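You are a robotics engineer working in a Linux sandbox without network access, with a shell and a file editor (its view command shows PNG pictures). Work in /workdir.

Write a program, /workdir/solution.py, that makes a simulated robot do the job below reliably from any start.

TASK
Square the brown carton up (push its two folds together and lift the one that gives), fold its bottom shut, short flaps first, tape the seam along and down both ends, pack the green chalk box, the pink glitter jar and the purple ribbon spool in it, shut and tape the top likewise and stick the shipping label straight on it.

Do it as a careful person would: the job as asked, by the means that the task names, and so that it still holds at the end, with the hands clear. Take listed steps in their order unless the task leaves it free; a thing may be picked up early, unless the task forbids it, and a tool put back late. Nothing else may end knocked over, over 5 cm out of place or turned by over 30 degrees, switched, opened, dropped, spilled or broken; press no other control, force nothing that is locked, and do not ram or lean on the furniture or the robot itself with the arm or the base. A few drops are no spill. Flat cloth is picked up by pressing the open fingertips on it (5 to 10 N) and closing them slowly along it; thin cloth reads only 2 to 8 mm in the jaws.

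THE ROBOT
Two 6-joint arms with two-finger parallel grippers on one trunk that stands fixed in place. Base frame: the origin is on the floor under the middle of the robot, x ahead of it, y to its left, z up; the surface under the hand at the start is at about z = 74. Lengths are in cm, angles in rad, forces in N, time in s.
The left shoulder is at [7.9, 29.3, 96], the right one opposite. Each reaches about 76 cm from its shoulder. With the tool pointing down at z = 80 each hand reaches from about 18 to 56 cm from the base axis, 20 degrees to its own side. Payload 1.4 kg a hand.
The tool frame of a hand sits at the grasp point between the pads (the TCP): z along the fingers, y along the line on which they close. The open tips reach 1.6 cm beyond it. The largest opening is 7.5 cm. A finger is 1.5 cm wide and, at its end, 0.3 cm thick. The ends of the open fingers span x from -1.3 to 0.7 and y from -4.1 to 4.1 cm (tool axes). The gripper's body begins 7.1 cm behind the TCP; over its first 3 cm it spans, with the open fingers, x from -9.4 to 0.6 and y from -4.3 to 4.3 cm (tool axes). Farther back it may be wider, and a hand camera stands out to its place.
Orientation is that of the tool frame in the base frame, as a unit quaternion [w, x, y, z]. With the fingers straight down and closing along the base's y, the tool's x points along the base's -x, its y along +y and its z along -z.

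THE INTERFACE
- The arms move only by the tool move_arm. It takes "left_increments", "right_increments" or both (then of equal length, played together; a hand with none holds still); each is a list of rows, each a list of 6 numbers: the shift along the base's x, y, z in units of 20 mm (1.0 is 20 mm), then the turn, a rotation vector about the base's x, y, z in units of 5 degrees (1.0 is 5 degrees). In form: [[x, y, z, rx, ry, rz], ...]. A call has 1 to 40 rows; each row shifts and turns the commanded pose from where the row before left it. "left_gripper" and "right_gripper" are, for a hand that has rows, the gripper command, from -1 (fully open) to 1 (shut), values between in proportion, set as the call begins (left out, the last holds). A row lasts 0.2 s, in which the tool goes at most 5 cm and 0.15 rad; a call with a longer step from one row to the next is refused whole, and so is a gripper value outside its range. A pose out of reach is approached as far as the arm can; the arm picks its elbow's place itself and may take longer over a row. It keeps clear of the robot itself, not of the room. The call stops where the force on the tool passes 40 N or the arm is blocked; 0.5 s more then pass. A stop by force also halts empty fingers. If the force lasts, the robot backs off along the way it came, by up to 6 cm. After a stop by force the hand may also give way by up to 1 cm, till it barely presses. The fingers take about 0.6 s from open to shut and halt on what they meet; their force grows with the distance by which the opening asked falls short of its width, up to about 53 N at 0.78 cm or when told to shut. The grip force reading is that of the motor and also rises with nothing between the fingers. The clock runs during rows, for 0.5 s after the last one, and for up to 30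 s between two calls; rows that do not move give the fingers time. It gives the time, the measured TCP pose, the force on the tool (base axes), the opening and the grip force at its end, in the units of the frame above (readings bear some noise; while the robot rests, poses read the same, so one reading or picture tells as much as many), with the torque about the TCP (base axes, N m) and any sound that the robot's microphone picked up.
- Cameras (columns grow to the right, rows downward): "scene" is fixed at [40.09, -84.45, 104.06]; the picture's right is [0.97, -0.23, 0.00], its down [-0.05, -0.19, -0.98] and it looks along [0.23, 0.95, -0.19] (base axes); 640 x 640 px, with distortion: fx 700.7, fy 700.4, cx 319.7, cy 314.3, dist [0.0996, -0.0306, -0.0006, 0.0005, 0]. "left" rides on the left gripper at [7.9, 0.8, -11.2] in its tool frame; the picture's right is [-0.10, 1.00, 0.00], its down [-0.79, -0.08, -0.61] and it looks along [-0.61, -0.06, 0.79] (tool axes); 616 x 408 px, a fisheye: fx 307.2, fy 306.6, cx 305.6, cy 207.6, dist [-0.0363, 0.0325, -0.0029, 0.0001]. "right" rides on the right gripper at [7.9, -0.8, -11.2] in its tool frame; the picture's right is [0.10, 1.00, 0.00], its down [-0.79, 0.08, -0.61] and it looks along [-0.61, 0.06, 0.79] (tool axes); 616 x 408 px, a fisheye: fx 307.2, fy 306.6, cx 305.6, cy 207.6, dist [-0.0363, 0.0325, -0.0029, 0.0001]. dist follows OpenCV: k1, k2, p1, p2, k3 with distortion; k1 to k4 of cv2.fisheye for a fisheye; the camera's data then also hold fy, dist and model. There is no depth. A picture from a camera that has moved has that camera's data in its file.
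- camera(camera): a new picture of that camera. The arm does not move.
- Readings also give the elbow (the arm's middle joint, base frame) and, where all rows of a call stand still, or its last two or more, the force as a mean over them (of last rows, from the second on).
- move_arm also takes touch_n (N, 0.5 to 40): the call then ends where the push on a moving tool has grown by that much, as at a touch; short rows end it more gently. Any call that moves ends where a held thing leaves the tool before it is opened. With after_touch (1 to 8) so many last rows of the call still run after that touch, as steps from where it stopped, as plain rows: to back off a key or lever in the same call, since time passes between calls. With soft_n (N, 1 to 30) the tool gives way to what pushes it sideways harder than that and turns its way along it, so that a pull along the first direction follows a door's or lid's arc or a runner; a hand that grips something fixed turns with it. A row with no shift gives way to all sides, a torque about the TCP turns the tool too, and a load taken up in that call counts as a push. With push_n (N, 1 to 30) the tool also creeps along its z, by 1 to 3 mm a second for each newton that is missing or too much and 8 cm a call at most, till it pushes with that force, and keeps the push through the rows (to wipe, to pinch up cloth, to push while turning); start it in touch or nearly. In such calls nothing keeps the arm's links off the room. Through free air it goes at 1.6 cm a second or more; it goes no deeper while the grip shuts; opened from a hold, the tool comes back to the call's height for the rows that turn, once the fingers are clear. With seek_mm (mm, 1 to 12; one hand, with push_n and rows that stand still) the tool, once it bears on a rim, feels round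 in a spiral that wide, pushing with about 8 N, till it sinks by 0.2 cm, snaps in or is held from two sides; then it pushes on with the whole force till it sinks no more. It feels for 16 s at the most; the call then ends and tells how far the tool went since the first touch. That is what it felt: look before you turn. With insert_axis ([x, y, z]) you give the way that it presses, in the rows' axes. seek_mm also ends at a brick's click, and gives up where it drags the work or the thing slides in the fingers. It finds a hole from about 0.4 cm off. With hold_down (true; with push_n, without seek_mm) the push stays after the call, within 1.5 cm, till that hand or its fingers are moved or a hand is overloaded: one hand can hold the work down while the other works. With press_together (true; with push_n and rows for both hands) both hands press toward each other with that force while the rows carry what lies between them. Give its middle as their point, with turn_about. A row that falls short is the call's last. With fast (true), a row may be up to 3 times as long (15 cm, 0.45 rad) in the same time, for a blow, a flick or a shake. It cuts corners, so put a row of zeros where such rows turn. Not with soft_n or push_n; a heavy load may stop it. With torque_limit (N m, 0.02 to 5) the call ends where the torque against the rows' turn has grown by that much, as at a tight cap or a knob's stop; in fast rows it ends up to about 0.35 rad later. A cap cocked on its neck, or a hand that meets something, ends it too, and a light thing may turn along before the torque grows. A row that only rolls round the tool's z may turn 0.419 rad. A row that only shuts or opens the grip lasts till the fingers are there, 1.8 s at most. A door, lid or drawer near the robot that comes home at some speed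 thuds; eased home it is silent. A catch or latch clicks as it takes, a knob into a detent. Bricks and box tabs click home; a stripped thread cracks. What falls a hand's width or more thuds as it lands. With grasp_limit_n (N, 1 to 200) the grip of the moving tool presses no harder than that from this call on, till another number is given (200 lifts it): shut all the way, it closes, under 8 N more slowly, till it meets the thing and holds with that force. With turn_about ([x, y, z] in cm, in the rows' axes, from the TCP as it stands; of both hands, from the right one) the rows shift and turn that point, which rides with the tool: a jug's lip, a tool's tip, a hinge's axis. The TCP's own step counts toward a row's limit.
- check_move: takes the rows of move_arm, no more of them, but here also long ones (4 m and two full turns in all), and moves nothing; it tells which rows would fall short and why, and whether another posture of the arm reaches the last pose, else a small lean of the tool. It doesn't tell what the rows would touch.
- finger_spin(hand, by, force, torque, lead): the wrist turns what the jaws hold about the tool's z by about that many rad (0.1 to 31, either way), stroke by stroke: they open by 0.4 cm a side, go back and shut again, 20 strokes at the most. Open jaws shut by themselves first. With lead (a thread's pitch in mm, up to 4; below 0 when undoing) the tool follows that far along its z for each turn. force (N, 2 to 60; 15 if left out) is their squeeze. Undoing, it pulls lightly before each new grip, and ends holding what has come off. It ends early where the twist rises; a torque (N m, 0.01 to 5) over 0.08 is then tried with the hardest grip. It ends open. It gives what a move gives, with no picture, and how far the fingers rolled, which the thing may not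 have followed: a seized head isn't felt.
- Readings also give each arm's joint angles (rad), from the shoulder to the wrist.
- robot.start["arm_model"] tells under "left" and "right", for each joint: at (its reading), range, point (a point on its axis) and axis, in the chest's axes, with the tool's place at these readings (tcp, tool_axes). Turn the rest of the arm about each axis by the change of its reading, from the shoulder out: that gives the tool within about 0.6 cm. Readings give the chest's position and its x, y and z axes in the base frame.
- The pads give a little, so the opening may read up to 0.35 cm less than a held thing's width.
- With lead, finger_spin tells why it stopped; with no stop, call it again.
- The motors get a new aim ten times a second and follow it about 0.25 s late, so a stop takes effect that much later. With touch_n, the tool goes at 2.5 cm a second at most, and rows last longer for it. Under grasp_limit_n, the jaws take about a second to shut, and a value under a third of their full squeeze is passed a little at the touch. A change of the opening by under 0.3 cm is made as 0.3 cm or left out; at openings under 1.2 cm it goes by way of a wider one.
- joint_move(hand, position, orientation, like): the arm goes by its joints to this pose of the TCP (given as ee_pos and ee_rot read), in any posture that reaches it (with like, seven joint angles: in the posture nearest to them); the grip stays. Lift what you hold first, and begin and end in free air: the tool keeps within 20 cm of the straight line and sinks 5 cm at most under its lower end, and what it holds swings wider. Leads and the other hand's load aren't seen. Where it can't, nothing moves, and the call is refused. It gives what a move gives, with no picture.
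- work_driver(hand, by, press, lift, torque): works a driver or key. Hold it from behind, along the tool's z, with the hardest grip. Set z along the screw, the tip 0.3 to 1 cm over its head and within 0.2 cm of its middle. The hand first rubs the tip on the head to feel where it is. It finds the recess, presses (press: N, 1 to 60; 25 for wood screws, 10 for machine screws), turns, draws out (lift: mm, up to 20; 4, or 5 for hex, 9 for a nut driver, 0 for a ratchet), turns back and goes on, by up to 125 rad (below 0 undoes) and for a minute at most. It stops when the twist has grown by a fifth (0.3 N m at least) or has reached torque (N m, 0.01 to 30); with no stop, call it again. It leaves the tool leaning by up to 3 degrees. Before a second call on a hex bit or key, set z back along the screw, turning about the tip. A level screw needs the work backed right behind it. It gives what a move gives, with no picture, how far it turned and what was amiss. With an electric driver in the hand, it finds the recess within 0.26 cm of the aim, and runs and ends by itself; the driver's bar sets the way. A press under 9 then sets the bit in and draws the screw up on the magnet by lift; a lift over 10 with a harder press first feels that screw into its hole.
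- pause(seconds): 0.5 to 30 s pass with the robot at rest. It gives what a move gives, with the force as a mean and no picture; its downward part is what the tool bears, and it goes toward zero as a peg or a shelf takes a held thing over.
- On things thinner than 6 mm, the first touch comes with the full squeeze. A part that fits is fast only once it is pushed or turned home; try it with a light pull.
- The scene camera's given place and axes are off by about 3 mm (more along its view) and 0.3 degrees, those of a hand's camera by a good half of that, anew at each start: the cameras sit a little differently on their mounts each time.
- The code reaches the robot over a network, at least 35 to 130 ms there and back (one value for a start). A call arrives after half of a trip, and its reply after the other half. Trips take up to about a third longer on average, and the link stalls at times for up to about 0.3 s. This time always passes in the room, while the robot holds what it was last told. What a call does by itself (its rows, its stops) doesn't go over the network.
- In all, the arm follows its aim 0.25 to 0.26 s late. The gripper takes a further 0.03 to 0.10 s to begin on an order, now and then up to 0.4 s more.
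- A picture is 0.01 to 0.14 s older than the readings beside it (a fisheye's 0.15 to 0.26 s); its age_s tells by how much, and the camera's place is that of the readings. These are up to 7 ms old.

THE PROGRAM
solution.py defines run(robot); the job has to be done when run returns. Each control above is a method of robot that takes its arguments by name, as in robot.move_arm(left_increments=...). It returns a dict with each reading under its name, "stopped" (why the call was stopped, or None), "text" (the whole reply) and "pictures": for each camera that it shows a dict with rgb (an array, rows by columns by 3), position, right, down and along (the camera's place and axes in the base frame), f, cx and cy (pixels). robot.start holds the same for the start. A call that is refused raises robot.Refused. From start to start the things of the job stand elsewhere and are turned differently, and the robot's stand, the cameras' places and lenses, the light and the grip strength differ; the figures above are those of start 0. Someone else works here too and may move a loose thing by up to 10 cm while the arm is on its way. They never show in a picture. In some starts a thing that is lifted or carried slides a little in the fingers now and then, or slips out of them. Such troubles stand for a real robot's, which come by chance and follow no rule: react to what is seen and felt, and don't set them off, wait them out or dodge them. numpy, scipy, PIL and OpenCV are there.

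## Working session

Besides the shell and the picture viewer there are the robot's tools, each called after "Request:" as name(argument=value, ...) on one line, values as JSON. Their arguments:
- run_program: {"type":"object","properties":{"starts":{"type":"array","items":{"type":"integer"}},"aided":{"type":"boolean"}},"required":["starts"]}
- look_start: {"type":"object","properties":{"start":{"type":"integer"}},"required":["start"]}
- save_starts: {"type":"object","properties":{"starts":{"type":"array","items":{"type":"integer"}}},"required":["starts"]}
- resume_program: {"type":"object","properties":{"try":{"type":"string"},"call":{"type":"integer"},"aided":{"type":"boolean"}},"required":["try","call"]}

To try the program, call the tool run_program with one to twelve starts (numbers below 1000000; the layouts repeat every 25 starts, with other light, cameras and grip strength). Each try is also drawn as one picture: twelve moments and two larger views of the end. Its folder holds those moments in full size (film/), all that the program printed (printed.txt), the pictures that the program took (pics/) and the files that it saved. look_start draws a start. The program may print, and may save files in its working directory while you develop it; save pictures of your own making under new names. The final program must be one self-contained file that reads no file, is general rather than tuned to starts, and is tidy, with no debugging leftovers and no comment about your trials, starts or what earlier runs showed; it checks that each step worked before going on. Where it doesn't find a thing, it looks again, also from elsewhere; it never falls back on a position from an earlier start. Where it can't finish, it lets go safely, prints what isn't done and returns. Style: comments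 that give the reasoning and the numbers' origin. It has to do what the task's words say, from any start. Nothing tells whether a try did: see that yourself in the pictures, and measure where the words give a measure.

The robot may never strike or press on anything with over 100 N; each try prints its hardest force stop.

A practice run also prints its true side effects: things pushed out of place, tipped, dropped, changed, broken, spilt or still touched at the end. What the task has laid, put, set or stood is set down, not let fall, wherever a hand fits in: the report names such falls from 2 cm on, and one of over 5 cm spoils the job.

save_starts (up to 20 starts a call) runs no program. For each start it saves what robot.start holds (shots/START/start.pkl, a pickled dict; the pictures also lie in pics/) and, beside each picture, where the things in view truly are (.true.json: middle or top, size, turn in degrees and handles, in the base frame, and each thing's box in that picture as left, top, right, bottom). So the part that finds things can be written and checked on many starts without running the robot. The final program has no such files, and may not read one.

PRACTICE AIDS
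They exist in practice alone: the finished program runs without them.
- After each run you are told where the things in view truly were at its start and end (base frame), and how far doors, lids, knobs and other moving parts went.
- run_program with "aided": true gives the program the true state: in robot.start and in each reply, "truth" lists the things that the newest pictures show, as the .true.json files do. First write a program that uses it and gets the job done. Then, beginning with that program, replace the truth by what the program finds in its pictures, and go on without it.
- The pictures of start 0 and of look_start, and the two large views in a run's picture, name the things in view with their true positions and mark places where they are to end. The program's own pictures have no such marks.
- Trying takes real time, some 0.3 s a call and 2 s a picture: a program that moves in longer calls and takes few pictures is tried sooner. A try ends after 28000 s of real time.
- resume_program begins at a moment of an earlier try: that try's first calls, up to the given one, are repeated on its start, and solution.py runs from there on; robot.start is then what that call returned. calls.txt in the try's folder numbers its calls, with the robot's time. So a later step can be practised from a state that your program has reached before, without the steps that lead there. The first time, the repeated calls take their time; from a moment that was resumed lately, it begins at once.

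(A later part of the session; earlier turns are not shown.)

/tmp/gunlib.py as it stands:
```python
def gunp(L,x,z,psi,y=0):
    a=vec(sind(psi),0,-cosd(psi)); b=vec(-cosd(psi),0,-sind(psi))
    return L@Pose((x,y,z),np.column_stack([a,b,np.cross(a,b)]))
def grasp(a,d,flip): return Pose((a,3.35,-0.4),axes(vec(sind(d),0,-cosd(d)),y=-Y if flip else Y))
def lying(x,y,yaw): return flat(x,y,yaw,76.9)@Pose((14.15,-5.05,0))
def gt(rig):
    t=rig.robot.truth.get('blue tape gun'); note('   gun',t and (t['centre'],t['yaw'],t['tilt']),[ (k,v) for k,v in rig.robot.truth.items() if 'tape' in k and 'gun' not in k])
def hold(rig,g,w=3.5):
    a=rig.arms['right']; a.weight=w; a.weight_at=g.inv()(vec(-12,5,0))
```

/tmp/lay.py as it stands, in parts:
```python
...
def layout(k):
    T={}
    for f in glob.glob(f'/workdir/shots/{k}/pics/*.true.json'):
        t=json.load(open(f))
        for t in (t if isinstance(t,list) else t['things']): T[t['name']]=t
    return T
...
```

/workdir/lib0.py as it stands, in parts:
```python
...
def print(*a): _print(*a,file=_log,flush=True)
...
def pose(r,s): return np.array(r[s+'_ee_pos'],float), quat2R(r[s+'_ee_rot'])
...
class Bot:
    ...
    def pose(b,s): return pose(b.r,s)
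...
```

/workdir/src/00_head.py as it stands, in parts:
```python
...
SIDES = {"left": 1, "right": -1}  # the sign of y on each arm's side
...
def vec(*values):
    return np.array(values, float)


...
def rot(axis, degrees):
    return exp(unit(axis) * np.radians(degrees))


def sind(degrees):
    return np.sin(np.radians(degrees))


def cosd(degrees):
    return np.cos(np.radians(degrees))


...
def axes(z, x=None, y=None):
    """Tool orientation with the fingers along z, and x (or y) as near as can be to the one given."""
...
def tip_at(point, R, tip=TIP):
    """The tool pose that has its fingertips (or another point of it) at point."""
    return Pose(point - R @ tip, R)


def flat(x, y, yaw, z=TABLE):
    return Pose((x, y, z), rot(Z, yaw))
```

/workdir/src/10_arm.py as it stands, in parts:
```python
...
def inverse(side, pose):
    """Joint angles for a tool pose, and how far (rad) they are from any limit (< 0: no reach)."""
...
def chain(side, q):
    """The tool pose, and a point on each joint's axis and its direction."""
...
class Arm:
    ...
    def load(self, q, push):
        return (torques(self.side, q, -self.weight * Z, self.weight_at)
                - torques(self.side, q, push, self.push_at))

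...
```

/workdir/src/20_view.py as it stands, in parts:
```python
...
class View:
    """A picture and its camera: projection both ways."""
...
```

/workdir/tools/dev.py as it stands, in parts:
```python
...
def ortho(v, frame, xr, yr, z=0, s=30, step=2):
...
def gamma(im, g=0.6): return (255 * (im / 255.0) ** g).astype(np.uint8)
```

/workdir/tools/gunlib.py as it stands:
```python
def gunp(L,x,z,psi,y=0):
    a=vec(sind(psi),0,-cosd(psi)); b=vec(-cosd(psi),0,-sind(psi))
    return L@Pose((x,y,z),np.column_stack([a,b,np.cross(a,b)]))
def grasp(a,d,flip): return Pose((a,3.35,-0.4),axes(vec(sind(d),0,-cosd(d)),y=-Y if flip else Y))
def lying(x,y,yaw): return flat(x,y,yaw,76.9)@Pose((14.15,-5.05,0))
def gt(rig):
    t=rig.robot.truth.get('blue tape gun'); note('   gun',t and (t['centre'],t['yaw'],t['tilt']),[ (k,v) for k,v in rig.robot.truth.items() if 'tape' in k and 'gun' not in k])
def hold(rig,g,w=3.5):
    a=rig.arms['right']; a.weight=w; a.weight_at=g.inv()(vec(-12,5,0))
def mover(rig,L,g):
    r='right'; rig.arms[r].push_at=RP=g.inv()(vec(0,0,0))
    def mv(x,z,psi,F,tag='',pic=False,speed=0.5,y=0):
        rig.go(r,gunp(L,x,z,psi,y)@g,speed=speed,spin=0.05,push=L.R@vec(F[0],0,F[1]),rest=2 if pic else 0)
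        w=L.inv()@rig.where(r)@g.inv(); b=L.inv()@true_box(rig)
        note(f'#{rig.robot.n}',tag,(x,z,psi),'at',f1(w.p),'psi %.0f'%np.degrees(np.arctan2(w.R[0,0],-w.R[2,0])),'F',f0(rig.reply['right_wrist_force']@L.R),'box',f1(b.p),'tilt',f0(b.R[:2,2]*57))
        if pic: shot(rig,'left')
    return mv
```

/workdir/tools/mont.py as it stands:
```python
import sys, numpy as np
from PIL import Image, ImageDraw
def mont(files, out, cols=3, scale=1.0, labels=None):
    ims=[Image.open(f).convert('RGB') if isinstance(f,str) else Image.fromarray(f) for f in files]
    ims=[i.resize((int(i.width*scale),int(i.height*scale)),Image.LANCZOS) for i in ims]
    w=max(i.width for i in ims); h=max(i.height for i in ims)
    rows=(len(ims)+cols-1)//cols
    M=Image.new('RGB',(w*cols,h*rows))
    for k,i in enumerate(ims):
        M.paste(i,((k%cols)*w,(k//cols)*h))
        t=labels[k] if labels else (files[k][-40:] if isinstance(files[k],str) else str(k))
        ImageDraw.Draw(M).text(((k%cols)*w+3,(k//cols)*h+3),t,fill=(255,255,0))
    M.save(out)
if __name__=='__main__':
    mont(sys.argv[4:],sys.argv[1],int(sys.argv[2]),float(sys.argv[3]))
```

View /workdir/view/a.png

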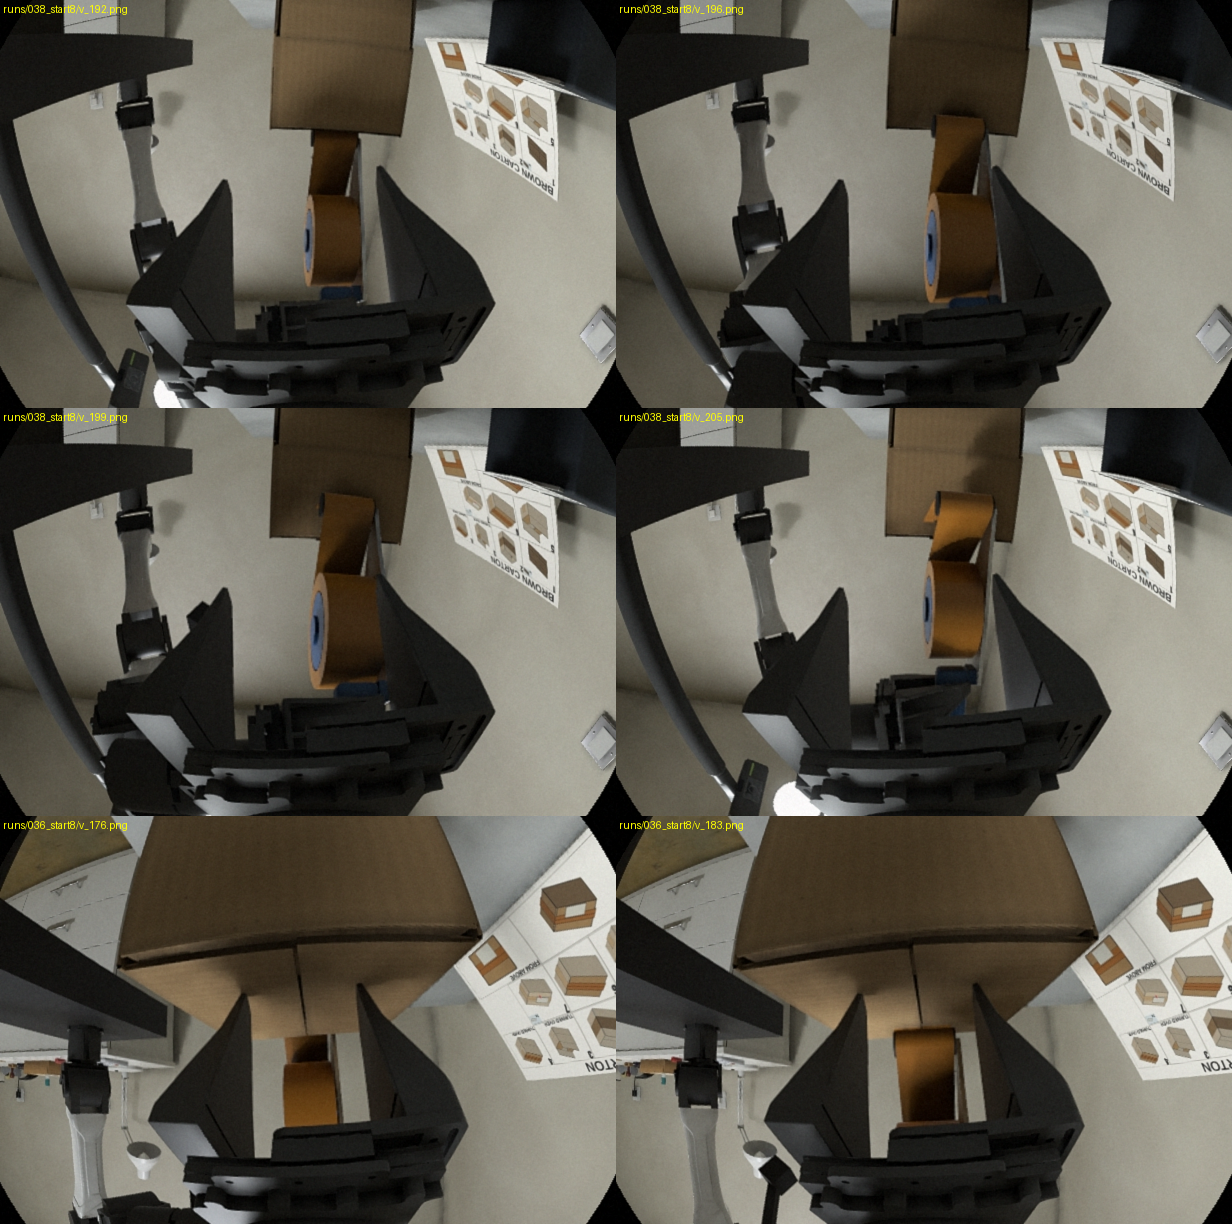

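```bash
cd /workdir; ls runs/038_start8/film; python3 -c "
from PIL import Image
import glob
for f in sorted(glob.glob('runs/038_start8/film/*')): print(f, Image.open(f).size)" | tail -4; python3 - <<'E'
import pickle
s=pickle.load(open('/workdir/shots/8/start.pkl','rb'))
print([k for k in s.keys()])
print({k:v for k,v in s['arm_model'].items() if k not in('left','right')})
print(s['arm_model']['right'])
E
```

```text
00_359s.png
01_359s.png
02_382s.png
03_382s.png
04_382s.png
05_382s.png
06_403s.png
07_403s.png
08_422s.png
09_422s.png
10_422s.png
11_422s.png
runs/038_start8/film/08_422s.png (640, 400)
runs/038_start8/film/09_422s.png (640, 400)
runs/038_start8/film/10_422s.png (640, 400)
runs/038_start8/film/11_422s.png (640, 400)
['stopped', 'text', 'clock', 'left_ee_pos', 'left_ee_rot', 'left_wrist_force', 'left_ft_torque', 'left_finger_gap', 'left_grasp_force', 'left_joint angles', 'left_elbow', 'right_ee_pos', 'right_ee_rot', 'right_wrist_force', 'right_ft_torque', 'right_finger_gap', 'right_grasp_force', 'right_joint angles', 'right_elbow', 'chest position', 'chest axes', 'pictures', 'arm_model']
{}
{'at': [0.50702, 0.2166, 0.0, 1.6797, 1.23604, 1.56102, 0.50667], 'range': [[-2.58309, 3.01942], [-1.53589, 2.05949], [0.0, 0.0], [0.03491, 3.05433], [-1.53589, 1.53589], [0.03491, 3.10669], [-2.05949, 2.05949]], 'point': [[6.0, -30.0, -4.09], [7.75, -29.03, 0.0], [7.75, -29.03, 0.0], [12.71, -26.27, 25.78], [34.68, -14.07, 23.63], [38.19, -12.12, 16.27], [34.75, -13.99, 12.7]], 'axis': [[0.0, 0.0, 1.0], [-0.4855, 0.8742, 0.0], [0.0, 0.0, 0.0], [-0.4855, 0.8742, 0.0], [-0.4855, 0.8742, 0.0], [-0.8742, -0.4855, -0.0092], [0.0033, 0.0131, -0.9999]], 'slides': [False, False, False, False, False, False, False], 'tcp': [30.39, -13.82, -0.41], 'tool_axes': [[-1.0, -0.0003, -0.0033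], [-0.0003, 0.9999, 0.0131], [0.0033, 0.0131, -0.9999]]}
```

View /workdir/runs/038_start8/film.png

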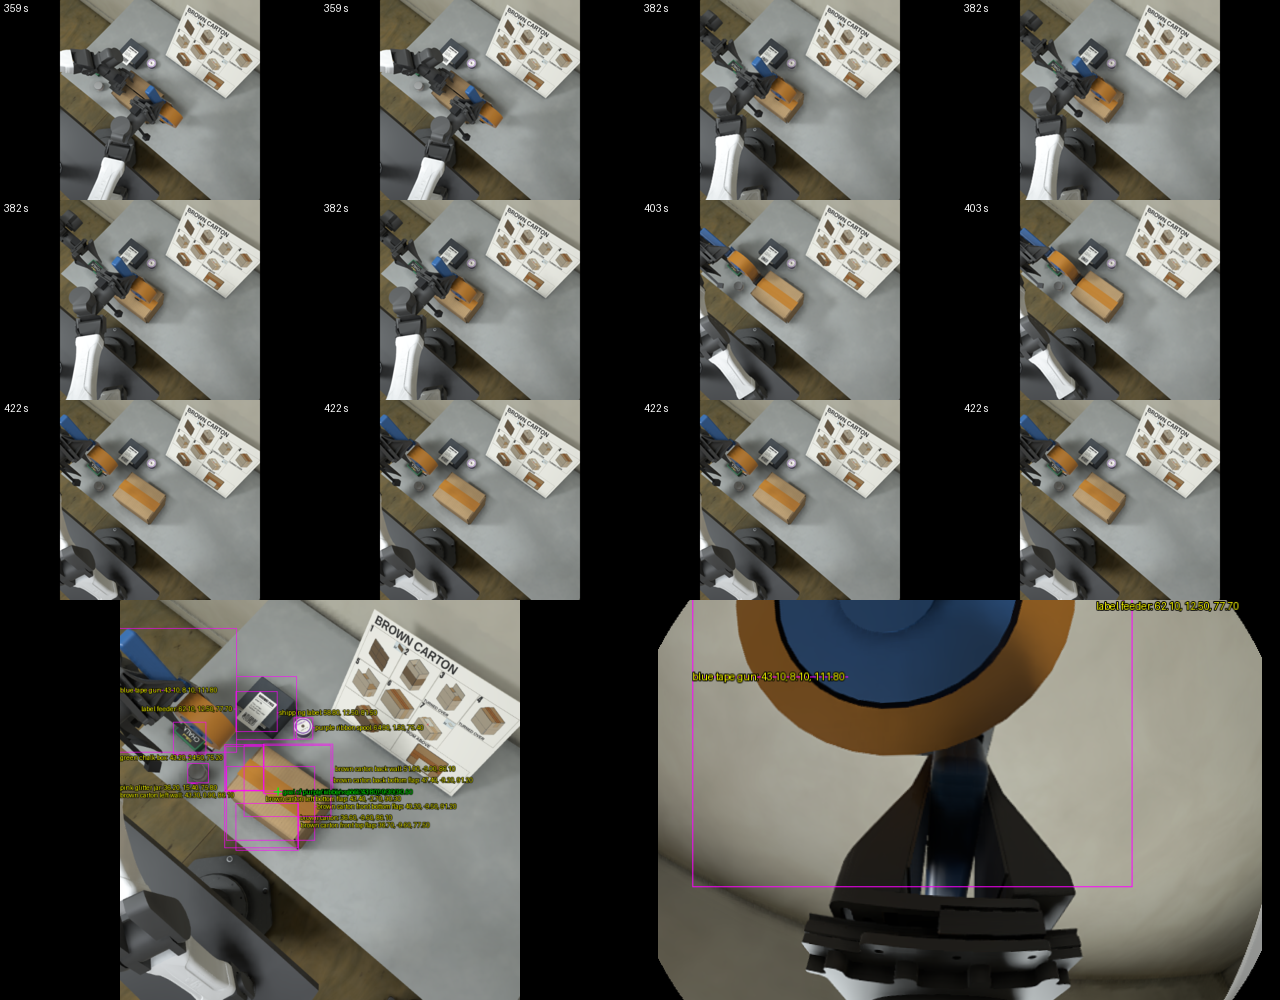

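```bash
cd /workdir; cat tools/camlib.py | head -50; cat tools/lay.py; python3 tools/mont.py view/a.png 5 0.4 $(for k in $(seq 0 24); do echo shots/$k/pics/000_scene.png; done); ls shots/3/pics
```

```text
import json, numpy as np, cv2
from PIL import Image
def load(f):
    f=f.replace('.png','').replace('.json','')
    c=json.load(open(f+'.json')); c={k:(np.array(v,float) if isinstance(v,list) else v) for k,v in c.items()}
    c['rgb']=np.array(Image.open(f+'.png').convert('RGB')); return c
def project(c,P):
    P=np.atleast_2d(np.asarray(P,float)); X=(P-c['position'])@np.column_stack([c['right'],c['down'],c['along']]); k=c['dist']
    if c['model']=='fisheye':
        r=np.hypot(X[:,0],X[:,1])+1e-9; t=np.arctan2(r,X[:,2]); t2=t*t
        s=t*(1+t2*(k[0]+t2*(k[1]+t2*(k[2]+t2*k[3]))))/r; x,y=X[:,0]*s,X[:,1]*s
    else:
        a,b=X[:,0]/X[:,2],X[:,1]/X[:,2]; r2=a*a+b*b; s=1+r2*(k[0]+r2*(k[1]+r2*k[4]))
        x=a*s+2*k[2]*a*b+k[3]*(r2+2*a*a); y=b*s+k[2]*(r2+2*b*b)+2*k[3]*a*b
    return np.column_stack([c['f']*x+c['cx'],c['fy']*y+c['cy']])
def rays(c,uv):
    uv=np.atleast_2d(np.asarray(uv,float)); K=np.array([[c['f'],0,c['cx']],[0,c['fy'],c['cy']],[0,0,1]])
    if c['model']=='fisheye':
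        x=(uv[:,0]-c['cx'])/c['f']; y=(uv[:,1]-c['cy'])/c['fy']; r=np.hypot(x,y)+1e-9; t=r.copy(); k=c['dist']
        for _ in range(8): t2=t*t; t=r/(1+t2*(k[0]+t2*(k[1]+t2*(k[2]+t2*k[3]))))
        d=np.column_stack([x/r*np.sin(t),y/r*np.sin(t),np.cos(t)])
    else:
        n=cv2.undistortPoints(uv[:,None],K,c['dist'])[:,0]; d=np.column_stack([n,np.ones(len(n))]); d/=np.linalg.norm(d,axis=1)[:,None]
    return d@np.array([c['right'],c['down'],c['along']])
def onz(c,uv,z):
    d=rays(c,uv); return c['position']+d*((z-c['position'][2])/d[:,2])[:,None]
def plane_view(c,o,ex,ey,w,h,s=10):
    """picture of the plane through o; columns along ex, rows along ey; w,h cm; s px/cm; o is the centre"""
    u,v=np.meshgrid((np.arange(int(w*s))+.5)/s-w/2,(np.arange(int(h*s))+.5)/s-h/2)
    P=np.asarray(o,float)+u.reshape(-1,1)*np.asarray(ex,float)+v.reshape(-1,1)*np.asarray(ey,float)
    m=project(c,P).astype(np.float32).reshape(u.shape+(2,))
    return cv2.remap(c['rgb'],m[...,0],m[...,1],cv2.INTER_CUBIC)
def grid(im,w,h,s,step=2):
    im=im.copy()
    for k in np.arange(-40,41,step):
        x=int((k+w/2)*s); y=int((k+h/2)*s); o=im.copy()
        cv2.line(o,(x,0),(x,im.shape[0]),(255,255,0),1); cv2.line(o,(0,y),(im.shape[1],y),(255,255,0),1)
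        im=cv2.addWeighted(o,0.6 if k==0 else 0.22,im,0.4 if k==0 else 0.78,0)
        cv2.putText(im,str(k),(x+1,im.shape[0]-3),0,0.35,(0,255,255)); cv2.putText(im,str(k),(1,y-1),0,0.35,(0,255,255))
    return im
import json,glob
def layout(k):
    T={}
    for f in glob.glob(f'/workdir/shots/{k}/pics/*.true.json'):
        t=json.load(open(f))
        for t in (t if isinstance(t,list) else t['things']): T[t['name']]=t
    return T
if __name__=='__main__':
  for k in range(25):
    T=layout(k)
    g=lambda n: ' '.join('%d'%round(v) for v in T[n]['centre'][:2]+[T[n].get('yaw')]) if n in T else None
    print(k,'C',g('brown carton'),'|G',g('blue tape gun'),'|F',g('label feeder'),'|ch',g('green chalk box'),'|j',g('pink glitter jar'),'|s',g('purple ribbon spool'),[n for n in T if 'carton' not in n and n not in('blue tape gun','label feeder','green chalk box','pink glitter jar','purple ribbon spool','shipping label')])
000_left.json
000_left.png
000_left.true.json
000_right.json
000_right.png
000_right.true.json
000_scene.json
000_scene.png
000_scene.true.json
```

View /workdir/view/a.png

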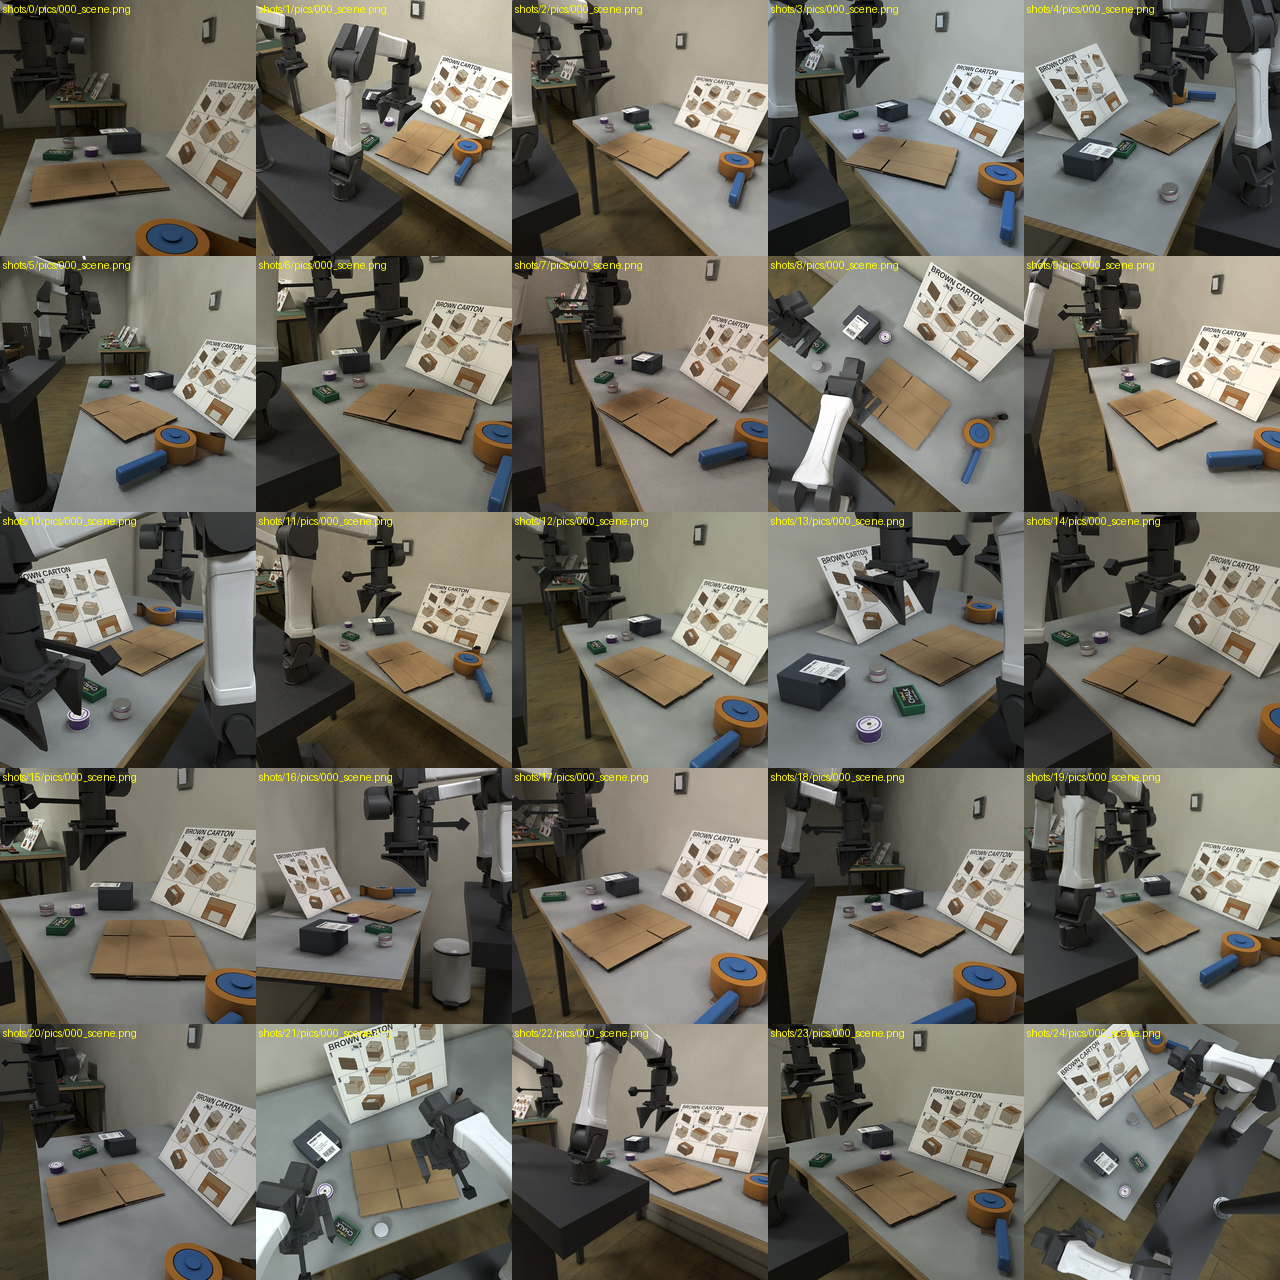

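```bash
cd /workdir; cat > tools/clear.py <<'E'
# sphere model of arms and gun
HANDS=np.array([(0,0,0.8,0.9),(-0.8,0,-1,1.6),(-2,0,-3,2.6),(-1.5,0,-6,2.8),(-6.5,0,-6,2.8),
 (-1.8,2.5,-8.5,2.8),(-1.8,-2.5,-8.5,2.8),(-7,2.5,-8.5,2.8),(-7,-2.5,-8.5,2.8),(-4.4,0,-12,3.6),(-4.4,0,-16,3.6),(2,0,-12,1.5),(5,0,-12,1.5),(8.6,0,-11.8,2.4)])
def spheres(side,pose,gap=0):
    q,m=inverse(side,pose); _,P,D=chain(side,q)
    S=[np.c_[pose(HANDS[:,:3]),HANDS[:,3]]]
    if gap:
        F=np.array([(x,g*(gap/2+y),z,r) for g in(1,-1) for x,y,z,r in((0,0,0.8,0.9),(-0.8,0.3,-1,1.3),(-2,0.6,-3,1.8),(-1.5,0.6,-6,2),(-6.5,0.6,-6,2))]); S.append(np.c_[pose(F[:,:3]),F[:,3]])
    for a,b,r,n in((P[1],P[2],4.2,6),(P[2],P[3],4.2,7),(P[3],P[4],4.2,3)):
        S.append(np.c_[np.linspace(a,b,n),np.full(n,r)])
    return np.vstack(S),m
GUNS=np.array([(0,0,c,1.4) for c in(-1.8,0,1.8)]+[(-3,1.5,c,1.8) for c in(-1.5,1.5)]+[(-10.5+3.2*np.cos(t),6.2+3.2*np.sin(t),0,3.0) for t in np.arange(0,6.2,0.8)]+[(a,3.35,0,2.0) for a in np.arange(-29,-14,2.5)])
def gun_spheres(G): return np.c_[G(GUNS[:,:3]),GUNS[:,3]]
def gapof(A,B): return (np.linalg.norm(A[:,None,:3]-B[None,:,:3],axis=2)-A[:,None,3]-B[None,:,3]).min()
def slab(A):
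    d=np.maximum(np.abs(A[:,:3]-(2,0,86.5))-(12,42,2.8),0); return (np.linalg.norm(d,axis=1)-A[:,3]).min()
E
cat > /tmp/s1.py <<'E'
exec(open('/workdir/tools/dev.py').read()); exec(open('/workdir/tools/gunlib.py').read()); exec(open('/workdir/tools/clear.py').read())
PASS=[(-11.55,-4.5,-20),(-11.55,0,-20),(-10,1.2,-20),(-5,1.2,-20),(0,1.2,-30),(8,1.2,-48),(11.5,0,-50),(11.5,-4.5,-50),(12,-4.5,-25)]
for h in (105,120,135,150,165,180):
  for bx,by in ((44,-15),(44,-5),(48,-15),(48,-5)):
    out=[]
    for z in (91.4,84.55):
        L=flat(bx,by,h,z); best=None
        for d in (-10,0,10,20,30):
            g=grasp(-19,d,1); G=[gunp(L,*p) for p in PASS]; S=[spheres('right',x@g,2.2) for x in G]
            m=min(s[1] for s in S); sl=min(min(slab(np.r_[s[0][:24],s[0][-4:]]),slab(gun_spheres(x))) for s,x in zip(S,G))
            sc=min(m,0.3)+min(sl,4)/20
            if best is None or sc>best[0]: best=(sc,d,m,sl,np.vstack([np.r_[s[0],gun_spheres(x)] for s,x in list(zip(S,G))[4:]]))
        _,d,m,sl,R=best; bl=(-9,)
        for x in (-4,0,4,8):
          for az in range(-160,-10,15):   # lid-frame direction in which the hand leans
            for lean in (20,35,50,65):
                zz=-vec(sind(lean)*cosd(az),sind(lean)*sind(az),cosd(lean))
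                p=L@tip_at(vec(x,-5.5,0),axes(zz,x=vec(cosd(az),sind(az),0)))
                s,ml=spheres('left',p)
                if ml>0.12:
                    c=gapof(s[2:],R)
                    if c>bl[0]: bl=(round(c,1),x,az,lean,round(ml,2))
        out.append(f'd={d} m={m:.2f} slab={sl:.0f} left={[float(v) for v in bl]}')
    print(h,bx,by,' | '.join(out))
E
python3 /tmp/s1.py
```

```text
105 44 -15 d=-10 m=0.33 slab=9 left=[-4.0, 8.0, -25.0, 50.0, 0.34] | d=0 m=0.33 slab=5 left=[-3.6, 8.0, -25.0, 35.0, 0.25]
105 44 -5 d=-10 m=0.42 slab=9 left=[-3.9, 4.0, -25.0, 50.0, 0.42] | d=0 m=0.44 slab=6 left=[-2.3, 4.0, -25.0, 35.0, 0.42]
105 48 -15 d=-10 m=0.38 slab=10 left=[-4.1, 8.0, -25.0, 65.0, 0.28] | d=0 m=0.43 slab=7 left=[-4.7, 8.0, -25.0, 50.0, 0.17]
105 48 -5 d=-10 m=0.43 slab=11 left=[-4.4, 8.0, -25.0, 65.0, 0.32] | d=0 m=0.46 slab=8 left=[-3.5, 8.0, -25.0, 50.0, 0.4]
120 44 -15 d=0 m=0.53 slab=11 left=[0.2, 8.0, -55.0, 65.0, 0.17] | d=10 m=0.53 slab=6 left=[1.2, 8.0, -40.0, 65.0, 0.49]
120 44 -5 d=-10 m=0.38 slab=8 left=[-2.6, 8.0, -40.0, 65.0, 0.41] | d=0 m=0.43 slab=4 left=[0.1, 8.0, -40.0, 65.0, 0.41]
120 48 -15 d=0 m=0.54 slab=11 left=[-0.9, 8.0, -40.0, 65.0, 0.47] | d=10 m=0.56 slab=8 left=[-0.2, 8.0, -40.0, 65.0, 0.47]
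120 48 -5 d=-10 m=0.42 slab=9 left=[-3.4, 8.0, -25.0, 50.0, 0.76] | d=0 m=0.46 slab=5 left=[-1.3, 8.0, -40.0, 65.0, 0.41]
135 44 -15 d=0 m=0.34 slab=9 left=[3.1, 4.0, -55.0, 65.0, 0.51] | d=10 m=0.34 slab=5 left=[3.8, 4.0, -70.0, 65.0, 0.24]
135 44 -5 d=0 m=0.54 slab=9 left=[2.4, 8.0, -55.0, 65.0, 0.41] | d=10 m=0.55 slab=5 left=[3.1, 4.0, -55.0, 65.0, 0.42]
135 48 -15 d=0 m=0.39 slab=11 left=[3.1, 4.0, -55.0, 65.0, 0.43] | d=10 m=0.40 slab=6 left=[3.1, 4.0, -55.0, 65.0, 0.49]
135 48 -5 d=0 m=0.55 slab=11 left=[1.8, 8.0, -55.0, 65.0, 0.41] | d=10 m=0.55 slab=6 left=[2.4, 8.0, -55.0, 65.0, 0.41]
150 44 -15 d=20 m=0.35 slab=9 left=[4.1, 4.0, -85.0, 65.0, 0.27] | d=30 m=0.31 slab=3 left=[4.1, 4.0, -85.0, 65.0, 0.41]
150 44 -5 d=0 m=0.39 slab=9 left=[3.8, 4.0, -70.0, 65.0, 0.43] | d=20 m=0.52 slab=4 left=[4.1, 4.0, -85.0, 65.0, 0.24]
150 48 -15 d=20 m=0.37 slab=11 left=[3.8, 4.0, -70.0, 65.0, 0.5] | d=30 m=0.33 slab=6 left=[3.8, 4.0, -70.0, 65.0, 0.5]
150 48 -5 d=0 m=0.43 slab=11 left=[3.8, 4.0, -70.0, 65.0, 0.42] | d=10 m=0.39 slab=5 left=[3.8, 4.0, -70.0, 65.0, 0.42]
165 44 -15 d=30 m=0.32 slab=10 left=[4.1, 4.0, -85.0, 65.0, 0.54] | d=30 m=0.06 slab=4 left=[4.1, 4.0, -85.0, 65.0, 0.54]
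165 44 -5 d=20 m=0.37 slab=9 left=[4.1, 4.0, -85.0, 65.0, 0.44] | d=30 m=0.32 slab=4 left=[4.1, 4.0, -85.0, 65.0, 0.44]
165 48 -15 d=30 m=0.33 slab=12 left=[4.1, 4.0, -85.0, 65.0, 0.52] | d=30 m=0.07 slab=5 left=[4.1, 4.0, -85.0, 65.0, 0.52]
165 48 -5 d=20 m=0.40 slab=11 left=[4.1, 4.0, -85.0, 65.0, 0.42] | d=30 m=0.34 slab=5 left=[4.1, 4.0, -85.0, 65.0, 0.42]
180 44 -15 d=20 m=0.22 slab=11 left=[4.4, -4.0, -100.0, 65.0, 0.5] | d=20 m=0.01 slab=4 left=[4.4, -4.0, -100.0, 65.0, 0.51]
180 44 -5 d=30 m=0.31 slab=11 left=[4.4, -4.0, -100.0, 65.0, 0.43] | d=30 m=0.07 slab=5 left=[4.4, -4.0, -100.0, 65.0, 0.43]
180 48 -15 d=20 m=-0.01 slab=12 left=[4.4, -4.0, -100.0, 65.0, 0.12] | d=10 m=0.06 slab=5 left=[4.4, -4.0, -100.0, 65.0, 0.26]
180 48 -5 d=10 m=0.19 slab=11 left=[4.4, -4.0, -100.0, 65.0, 0.26] | d=30 m=0.11 slab=6 left=[4.4, -4.0, -100.0, 65.0, 0.42]
```

```bash
cd /workdir
python3 tools/lay.py | cut -c1-150; python3 - <<'E'
import sys; sys.path.insert(0,'/workdir/tools')
from lay import layout
T=layout(8)
for k,v in T.items():
    if 'carton' not in k: print(k,v)
E
```

```text
0 C 56 -10 -179 |G None |F 62 18 -90 |ch 38 12 -21 |j 42 25 -174 |s 50 12 71 []
1 C 48 -21 11 |G 58 -40 12 |F None |ch 39 -4 11 |j 46 6 -141 |s 58 2 102 []
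2 C 49 -12 -75 |G None |F None |ch 67 2 -16 |j 50 10 68 |s 53 23 -170 []
3 C 42 -13 -56 |G None |F None |ch 45 31 19 |j 52 7 -33 |s 39 5 -56 []
4 C 44 -12 -110 |G None |F 57 18 -90 |ch 52 4 -89 |j 29 22 65 |s 60 7 -165 []
5 C 48 -24 -59 |G None |F None |ch 44 6 -108 |j 60 12 -144 |s 59 -4 -135 []
6 C 46 -15 -60 |G None |F 52 20 -107 |ch 31 1 -85 |j 45 3 -121 |s 39 14 -69 []
7 C 48 -13 -67 |G None |F 65 21 -54 |ch 42 16 45 |j 43 3 72 |s 55 35 -176 []
8 C 47 -15 -90 |G None |F 62 12 -90 |ch 43 24 86 |j 36 15 -156 |s 65 2 -24 []
9 C 50 -19 -76 |G None |F None |ch 48 -1 -62 |j 51 20 153 |s 51 11 125 []
10 C 49 -19 -106 |G None |F None |ch 49 9 -13 |j 36 13 70 |s 43 21 109 ['leaflet']
11 C 51 -30 -106 |G None |F None |ch 47 2 97 |j 38 -6 -144 |s 56 16 -109 []
12 C 52 -14 -72 |G None |F None |ch 42 5 95 |j 57 10 72 |s 50 10 -180 []
13 C 49 -6 -96 |G None |F 59 28 -70 |ch 40 16 -33 |j 53 13 92 |s 38 30 -95 []
14 C 41 -16 -72 |G None |F None |ch 34 16 -81 |j 36 3 148 |s 44 8 171 []
15 C 54 -19 -120 |G None |F None |ch 34 -4 -125 |j 35 11 -30 |s 43 7 -120 []
16 C 49 -19 -25 |G None |F 61 25 -99 |ch 48 7 154 |j 43 20 144 |s 61 -4 5 []
17 C None |G None |F 62 18 -90 |ch 35 25 -21 |j 50 23 -36 |s 46 7 -54 []
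18 C 50 -15 -56 |G None |F 61 7 -64 |ch 47 19 -120 |j 35 -3 104 |s 47 3 -156 []
19 C 37 -6 -87 |G None |F None |ch 42 11 -14 |j 36 21 -18 |s 32 32 57 []
20 C None |G None |F None |ch 47 19 -159 |j 50 29 -31 |s 35 8 68 []
21 C 49 -13 -99 |G 56 -48 7 |F 68 4 -64 |ch 37 5 36 |j 32 -6 153 |s 51 7 -62 []
22 C 52 -22 -109 |G None |F None |ch 35 1 178 |j 45 6 76 |s 50 -5 -148 []
23 C 46 -13 -94 |G None |F None |ch 36 13 -142 |j 52 18 -58 |s 58 0 105 []
24 C 48 -33 -116 |G None |F 53 10 -99 |ch 38 1 -18 |j 54 -16 64 |s 36 17 -109 []
green chalk box {'name': 'green chalk box', 'centre': [43.2, 24.5, 75.2], 'size': [8.8, 5.2, 2.4], 'yaw': 86.0, 'tilt': 0, 'foot_top_z': [74.0, 76.4], 'box': [341, 107, 425, 160]}
pink glitter jar {'name': 'pink glitter jar', 'centre': [36.2, 15.4, 75.8], 'size': [4.6, 4.6, 3.6], 'yaw': -156.0, 'tilt': 0, 'foot_top_z': [74.0, 77.6], 'box': [270, 60, 319, 110]}
purple ribbon spool {'name': 'purple ribbon spool', 'centre': [64.9, 1.5, 75.4], 'size': [5.2, 5.2, 2.8], 'yaw': -24.0, 'tilt': 0, 'foot_top_z': [74.0, 76.8], 'box': [233, 248, 250, 279]}
shipping label {'name': 'shipping label', 'centre': [58.8, 12.5, 81.5], 'size': [6.2, 10.0, 0.0], 'yaw': -90.0, 'tilt': 0, 'foot_top_z': [81.4, 81.6], 'box': [264, 241, 319, 289]}
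label feeder {'name': 'label feeder', 'centre': [62.1, 12.5, 77.7], 'size': [12.0, 11.8, 7.5], 'yaw': -90.0, 'tilt': 0, 'foot_top_z': [74.0, 81.5], 'box': [247, 217, 340, 302]}
```

```bash
cd /workdir; cat > /tmp/ov.py <<'E'
exec(open('/workdir/tools/dev.py').read())
ims=[]
for k in range(25):
    s=pickle.load(open(f'/workdir/shots/{k}/start.pkl','rb')); v=View(s['pictures']['scene'])
    im=ortho(v,flat(0,0,-90,74),(-40,75),(15,90),s=2.2,step=0)
    im=gamma(im,0.7).copy()
    def px(x,y): return (int((-y+40)*2.2),int((90-x)*2.2))
    B=flat(46,-12,130)([(10.35,7.33,0),(-10.35,7.33,0),(-10.35,-7.33,0),(10.35,-7.33,0)])
    cv2.polylines(im,[np.array([px(*b[:2]) for b in B])],True,(0,255,0))
    ims.append(im)
mont(ims,'/workdir/view/a.png',5,1.0)
E
python3 /tmp/ov.py
```

```text
(no output)
```

View /workdir/view/a.png

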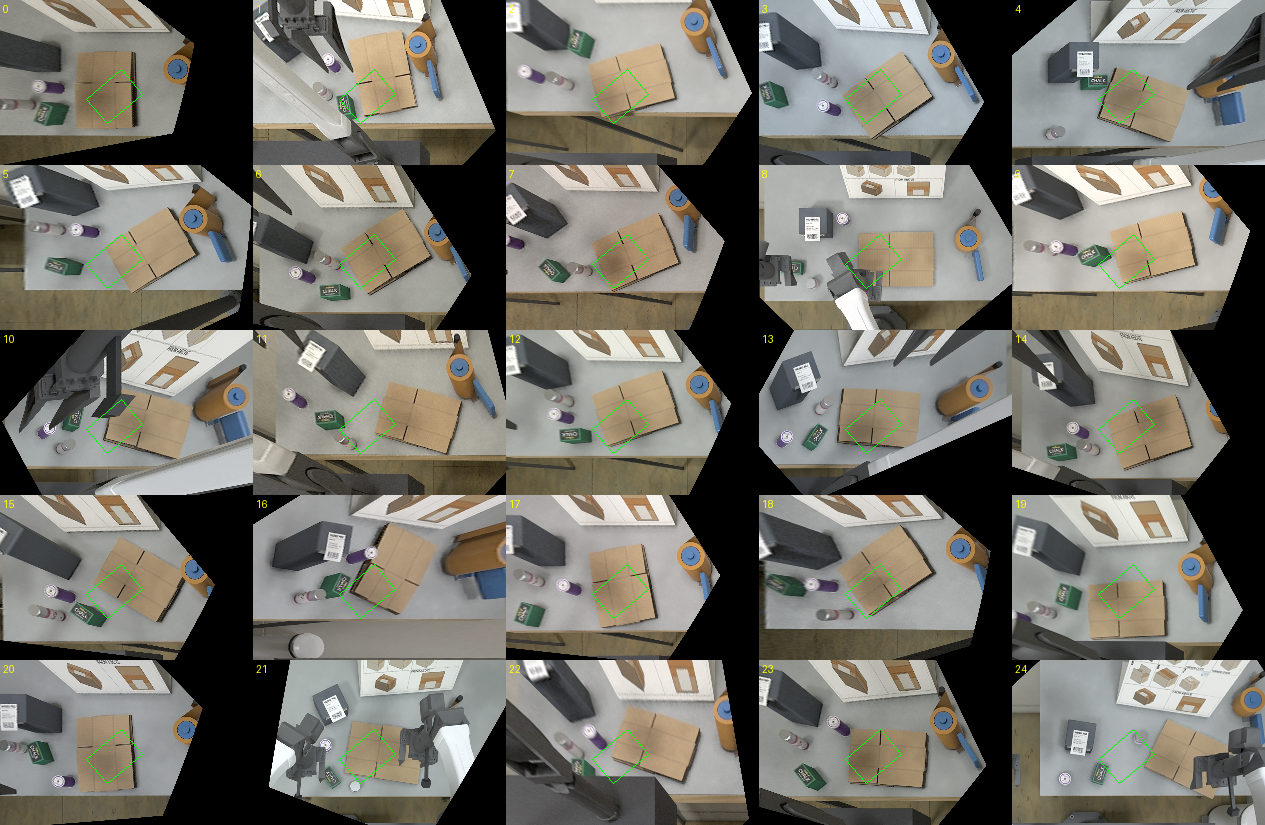

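```bash
cd /workdir; cat > /tmp/s2.py <<'E'
exec(open('/workdir/tools/dev.py').read()); exec(open('/workdir/tools/clear.py').read())
def hull():
    P=[]
    for z in np.linspace(1.6,-6,9):
        t=(1.6-z)/7.6
        for x in np.linspace(0.7,-1.0-9*t,5):
            for g in(1,-1): P.append((x,g*(0.3+2.2*t),z))
    for z in(-7,-10):
        for x in(0.6,-4,-9.4):
            for y in(-6,0,6): P.append((x,y,z))
    for x in(4,7,10.5):
        for y in(-2,2): P.append((x,y,-11))
    return np.array(P)
H=hull()
def plate(P,o,u,v,hu,hv):
    d=P-o; a=np.maximum(np.abs(d@u)-hu,0); b=np.maximum(np.abs(d@v)-hv,0); return np.sqrt(a*a+b*b+(d@np.cross(u,v))**2).min()
def tool(side,lean,az,roll):
    g=SIDES[side]; out=rot(Z,az)@(g*X)
    return axes(-out*sind(lean)-Z*cosd(lean),x=out)@rot(Z,roll)
for h in (120,130,135):
 for z in (91.0,84.2):
  L=flat(47,-13,h,z)
  for side in SIDES:
    g=SIDES[side]; row=[]
    for th in (0,40,70,105,148):
        along=-g*X*sind(th)+Z*cosd(th); n=-g*X*cosd(th)-Z*sind(th); c=vec(10.17*g,0,-0.4); best=(-9,)
        for lean in range(0,75,8):
          for az in range(-90,91,15):
            for roll in range(-60,61,20):
                p=tip_at(c+5.4*along-0.4*n,tool(side,lean,az,roll)); m=inverse(side,L@p)[1]
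                if m<0.1: continue
                P=p(H); cl=min(plate(P,vec(0,s*7.15,1),X,Z,10,6) for s in(1,-1))
                Q=P[20:]-c; on=(Q@along<7.3)&(Q@along>0)&(np.abs(Q[:,1])<7); own=-(Q[on]@n).max() if on.any() else 2
                sc=min(m/0.25,cl/2.0,own/0.6,1)+0.1*min(m,0.5)-abs(az)/900-abs(roll)/900
                if sc>best[0]: best=(sc,lean,az,roll,round(float(m),2),round(float(cl),1),round(float(own),1))
        row.append(best[1:])
    print(h,z,side[0],*row)
E
time python3 /tmp/s2.py
```

```text
120 91.0 l (32, 0, 0, 0.69, 6.2, 1.2) (40, 0, 0, 0.8, 4.5, 2.1) (48, 0, 0, 1.1, 2.4, 1.7) (32, 60, -40, 0.5, 1.7, 1.1) (24, 75, -20, 0.29, 0.9, 0.3)
120 91.0 r (56, -45, 0, 0.48, 3.6, 0.8) (40, -45, 0, 0.47, 2.6, 1.5) (24, -45, 0, 0.38, 2.4, 1.9) (24, -90, 0, 0.8, 2.2, 1.5) (0, 0, 0, 0.3, 1.2, 0.7)
120 84.2 l (24, 0, 0, 0.67, 6.2, 1.0) (32, 0, 0, 0.74, 4.6, 1.8) (32, 0, 0, 0.66, 2.1, 2.1) (32, 60, -40, 0.59, 1.7, 1.1) (24, 90, 0, 0.16, 1.2, 0.4)
120 84.2 r (48, -45, 0, 0.65, 3.7, 0.7) (0, 0, 0, 0.28, 5.7, 1.5) (0, 0, 0, 0.34, 3.6, 1.8) (24, -90, 0, 1.04, 2.2, 1.5) (0, 0, 0, 0.3, 1.2, 0.7)
130 91.0 l (32, 0, 0, 0.75, 6.2, 1.2) (32, 0, 0, 0.5, 4.6, 1.8) (48, 0, 0, 1.17, 2.4, 1.7) (48, -30, -20, 0.88, 1.5, 0.5) (24, 75, -20, 0.2, 0.9, 0.3)
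130 91.0 r (72, -60, 20, 0.33, 1.8, 0.4) (40, -60, 0, 0.56, 2.4, 1.1) (24, -60, 0, 0.41, 2.5, 1.7) (24, -90, 0, 0.75, 2.2, 1.5) (24, -90, 0, 0.84, 1.2, 0.4)
130 84.2 l (24, 0, 0, 0.73, 6.2, 1.0) (32, 0, 0, 0.8, 4.6, 1.8) (32, 0, 0, 0.71, 2.1, 2.1) (48, -30, -20, 1.01, 1.5, 0.5) (24, 75, -20, 0.37, 0.9, 0.3)
130 84.2 r (56, -45, 0, 0.34, 3.6, 0.8) (40, -45, 0, 0.49, 2.6, 1.5) (0, -15, 0, 0.32, 3.1, 1.9) (24, -90, 0, 0.99, 2.2, 1.5) (24, -90, 0, 1.06, 1.2, 0.4)
135 91.0 l (32, 0, 0, 0.75, 6.2, 1.2) (32, 0, 0, 0.51, 4.6, 1.8) (48, 0, 0, 1.17, 2.4, 1.7) (48, -30, -20, 0.98, 1.5, 0.5) (24, -75, 20, 0.17, 0.9, 0.3)
135 91.0 r (72, -60, 20, 0.3, 1.8, 0.4) (40, -60, 0, 0.45, 2.4, 1.1) (24, -60, 0, 0.34, 2.5, 1.7) (24, -90, 0, 0.72, 2.2, 1.5) (24, -90, 0, 0.8, 1.2, 0.4)
135 84.2 l (24, 0, 0, 0.73, 6.2, 1.0) (32, 0, 0, 0.8, 4.6, 1.8) (32, 0, 0, 0.71, 2.1, 2.1) (48, -30, -20, 1.08, 1.5, 0.5) (24, -75, 20, 0.34, 0.9, 0.3)
135 84.2 r (32, -45, -20, 0.22, 4.4, 0.6) (40, -45, 0, 0.37, 2.6, 1.5) (0, -15, 0, 0.32, 3.1, 1.9) (24, -90, 0, 0.95, 2.2, 1.5) (24, -90, 0, 1.02, 1.2, 0.4)
real	0m10.091s
user	0m9.819s
sys	0m0.111s
```

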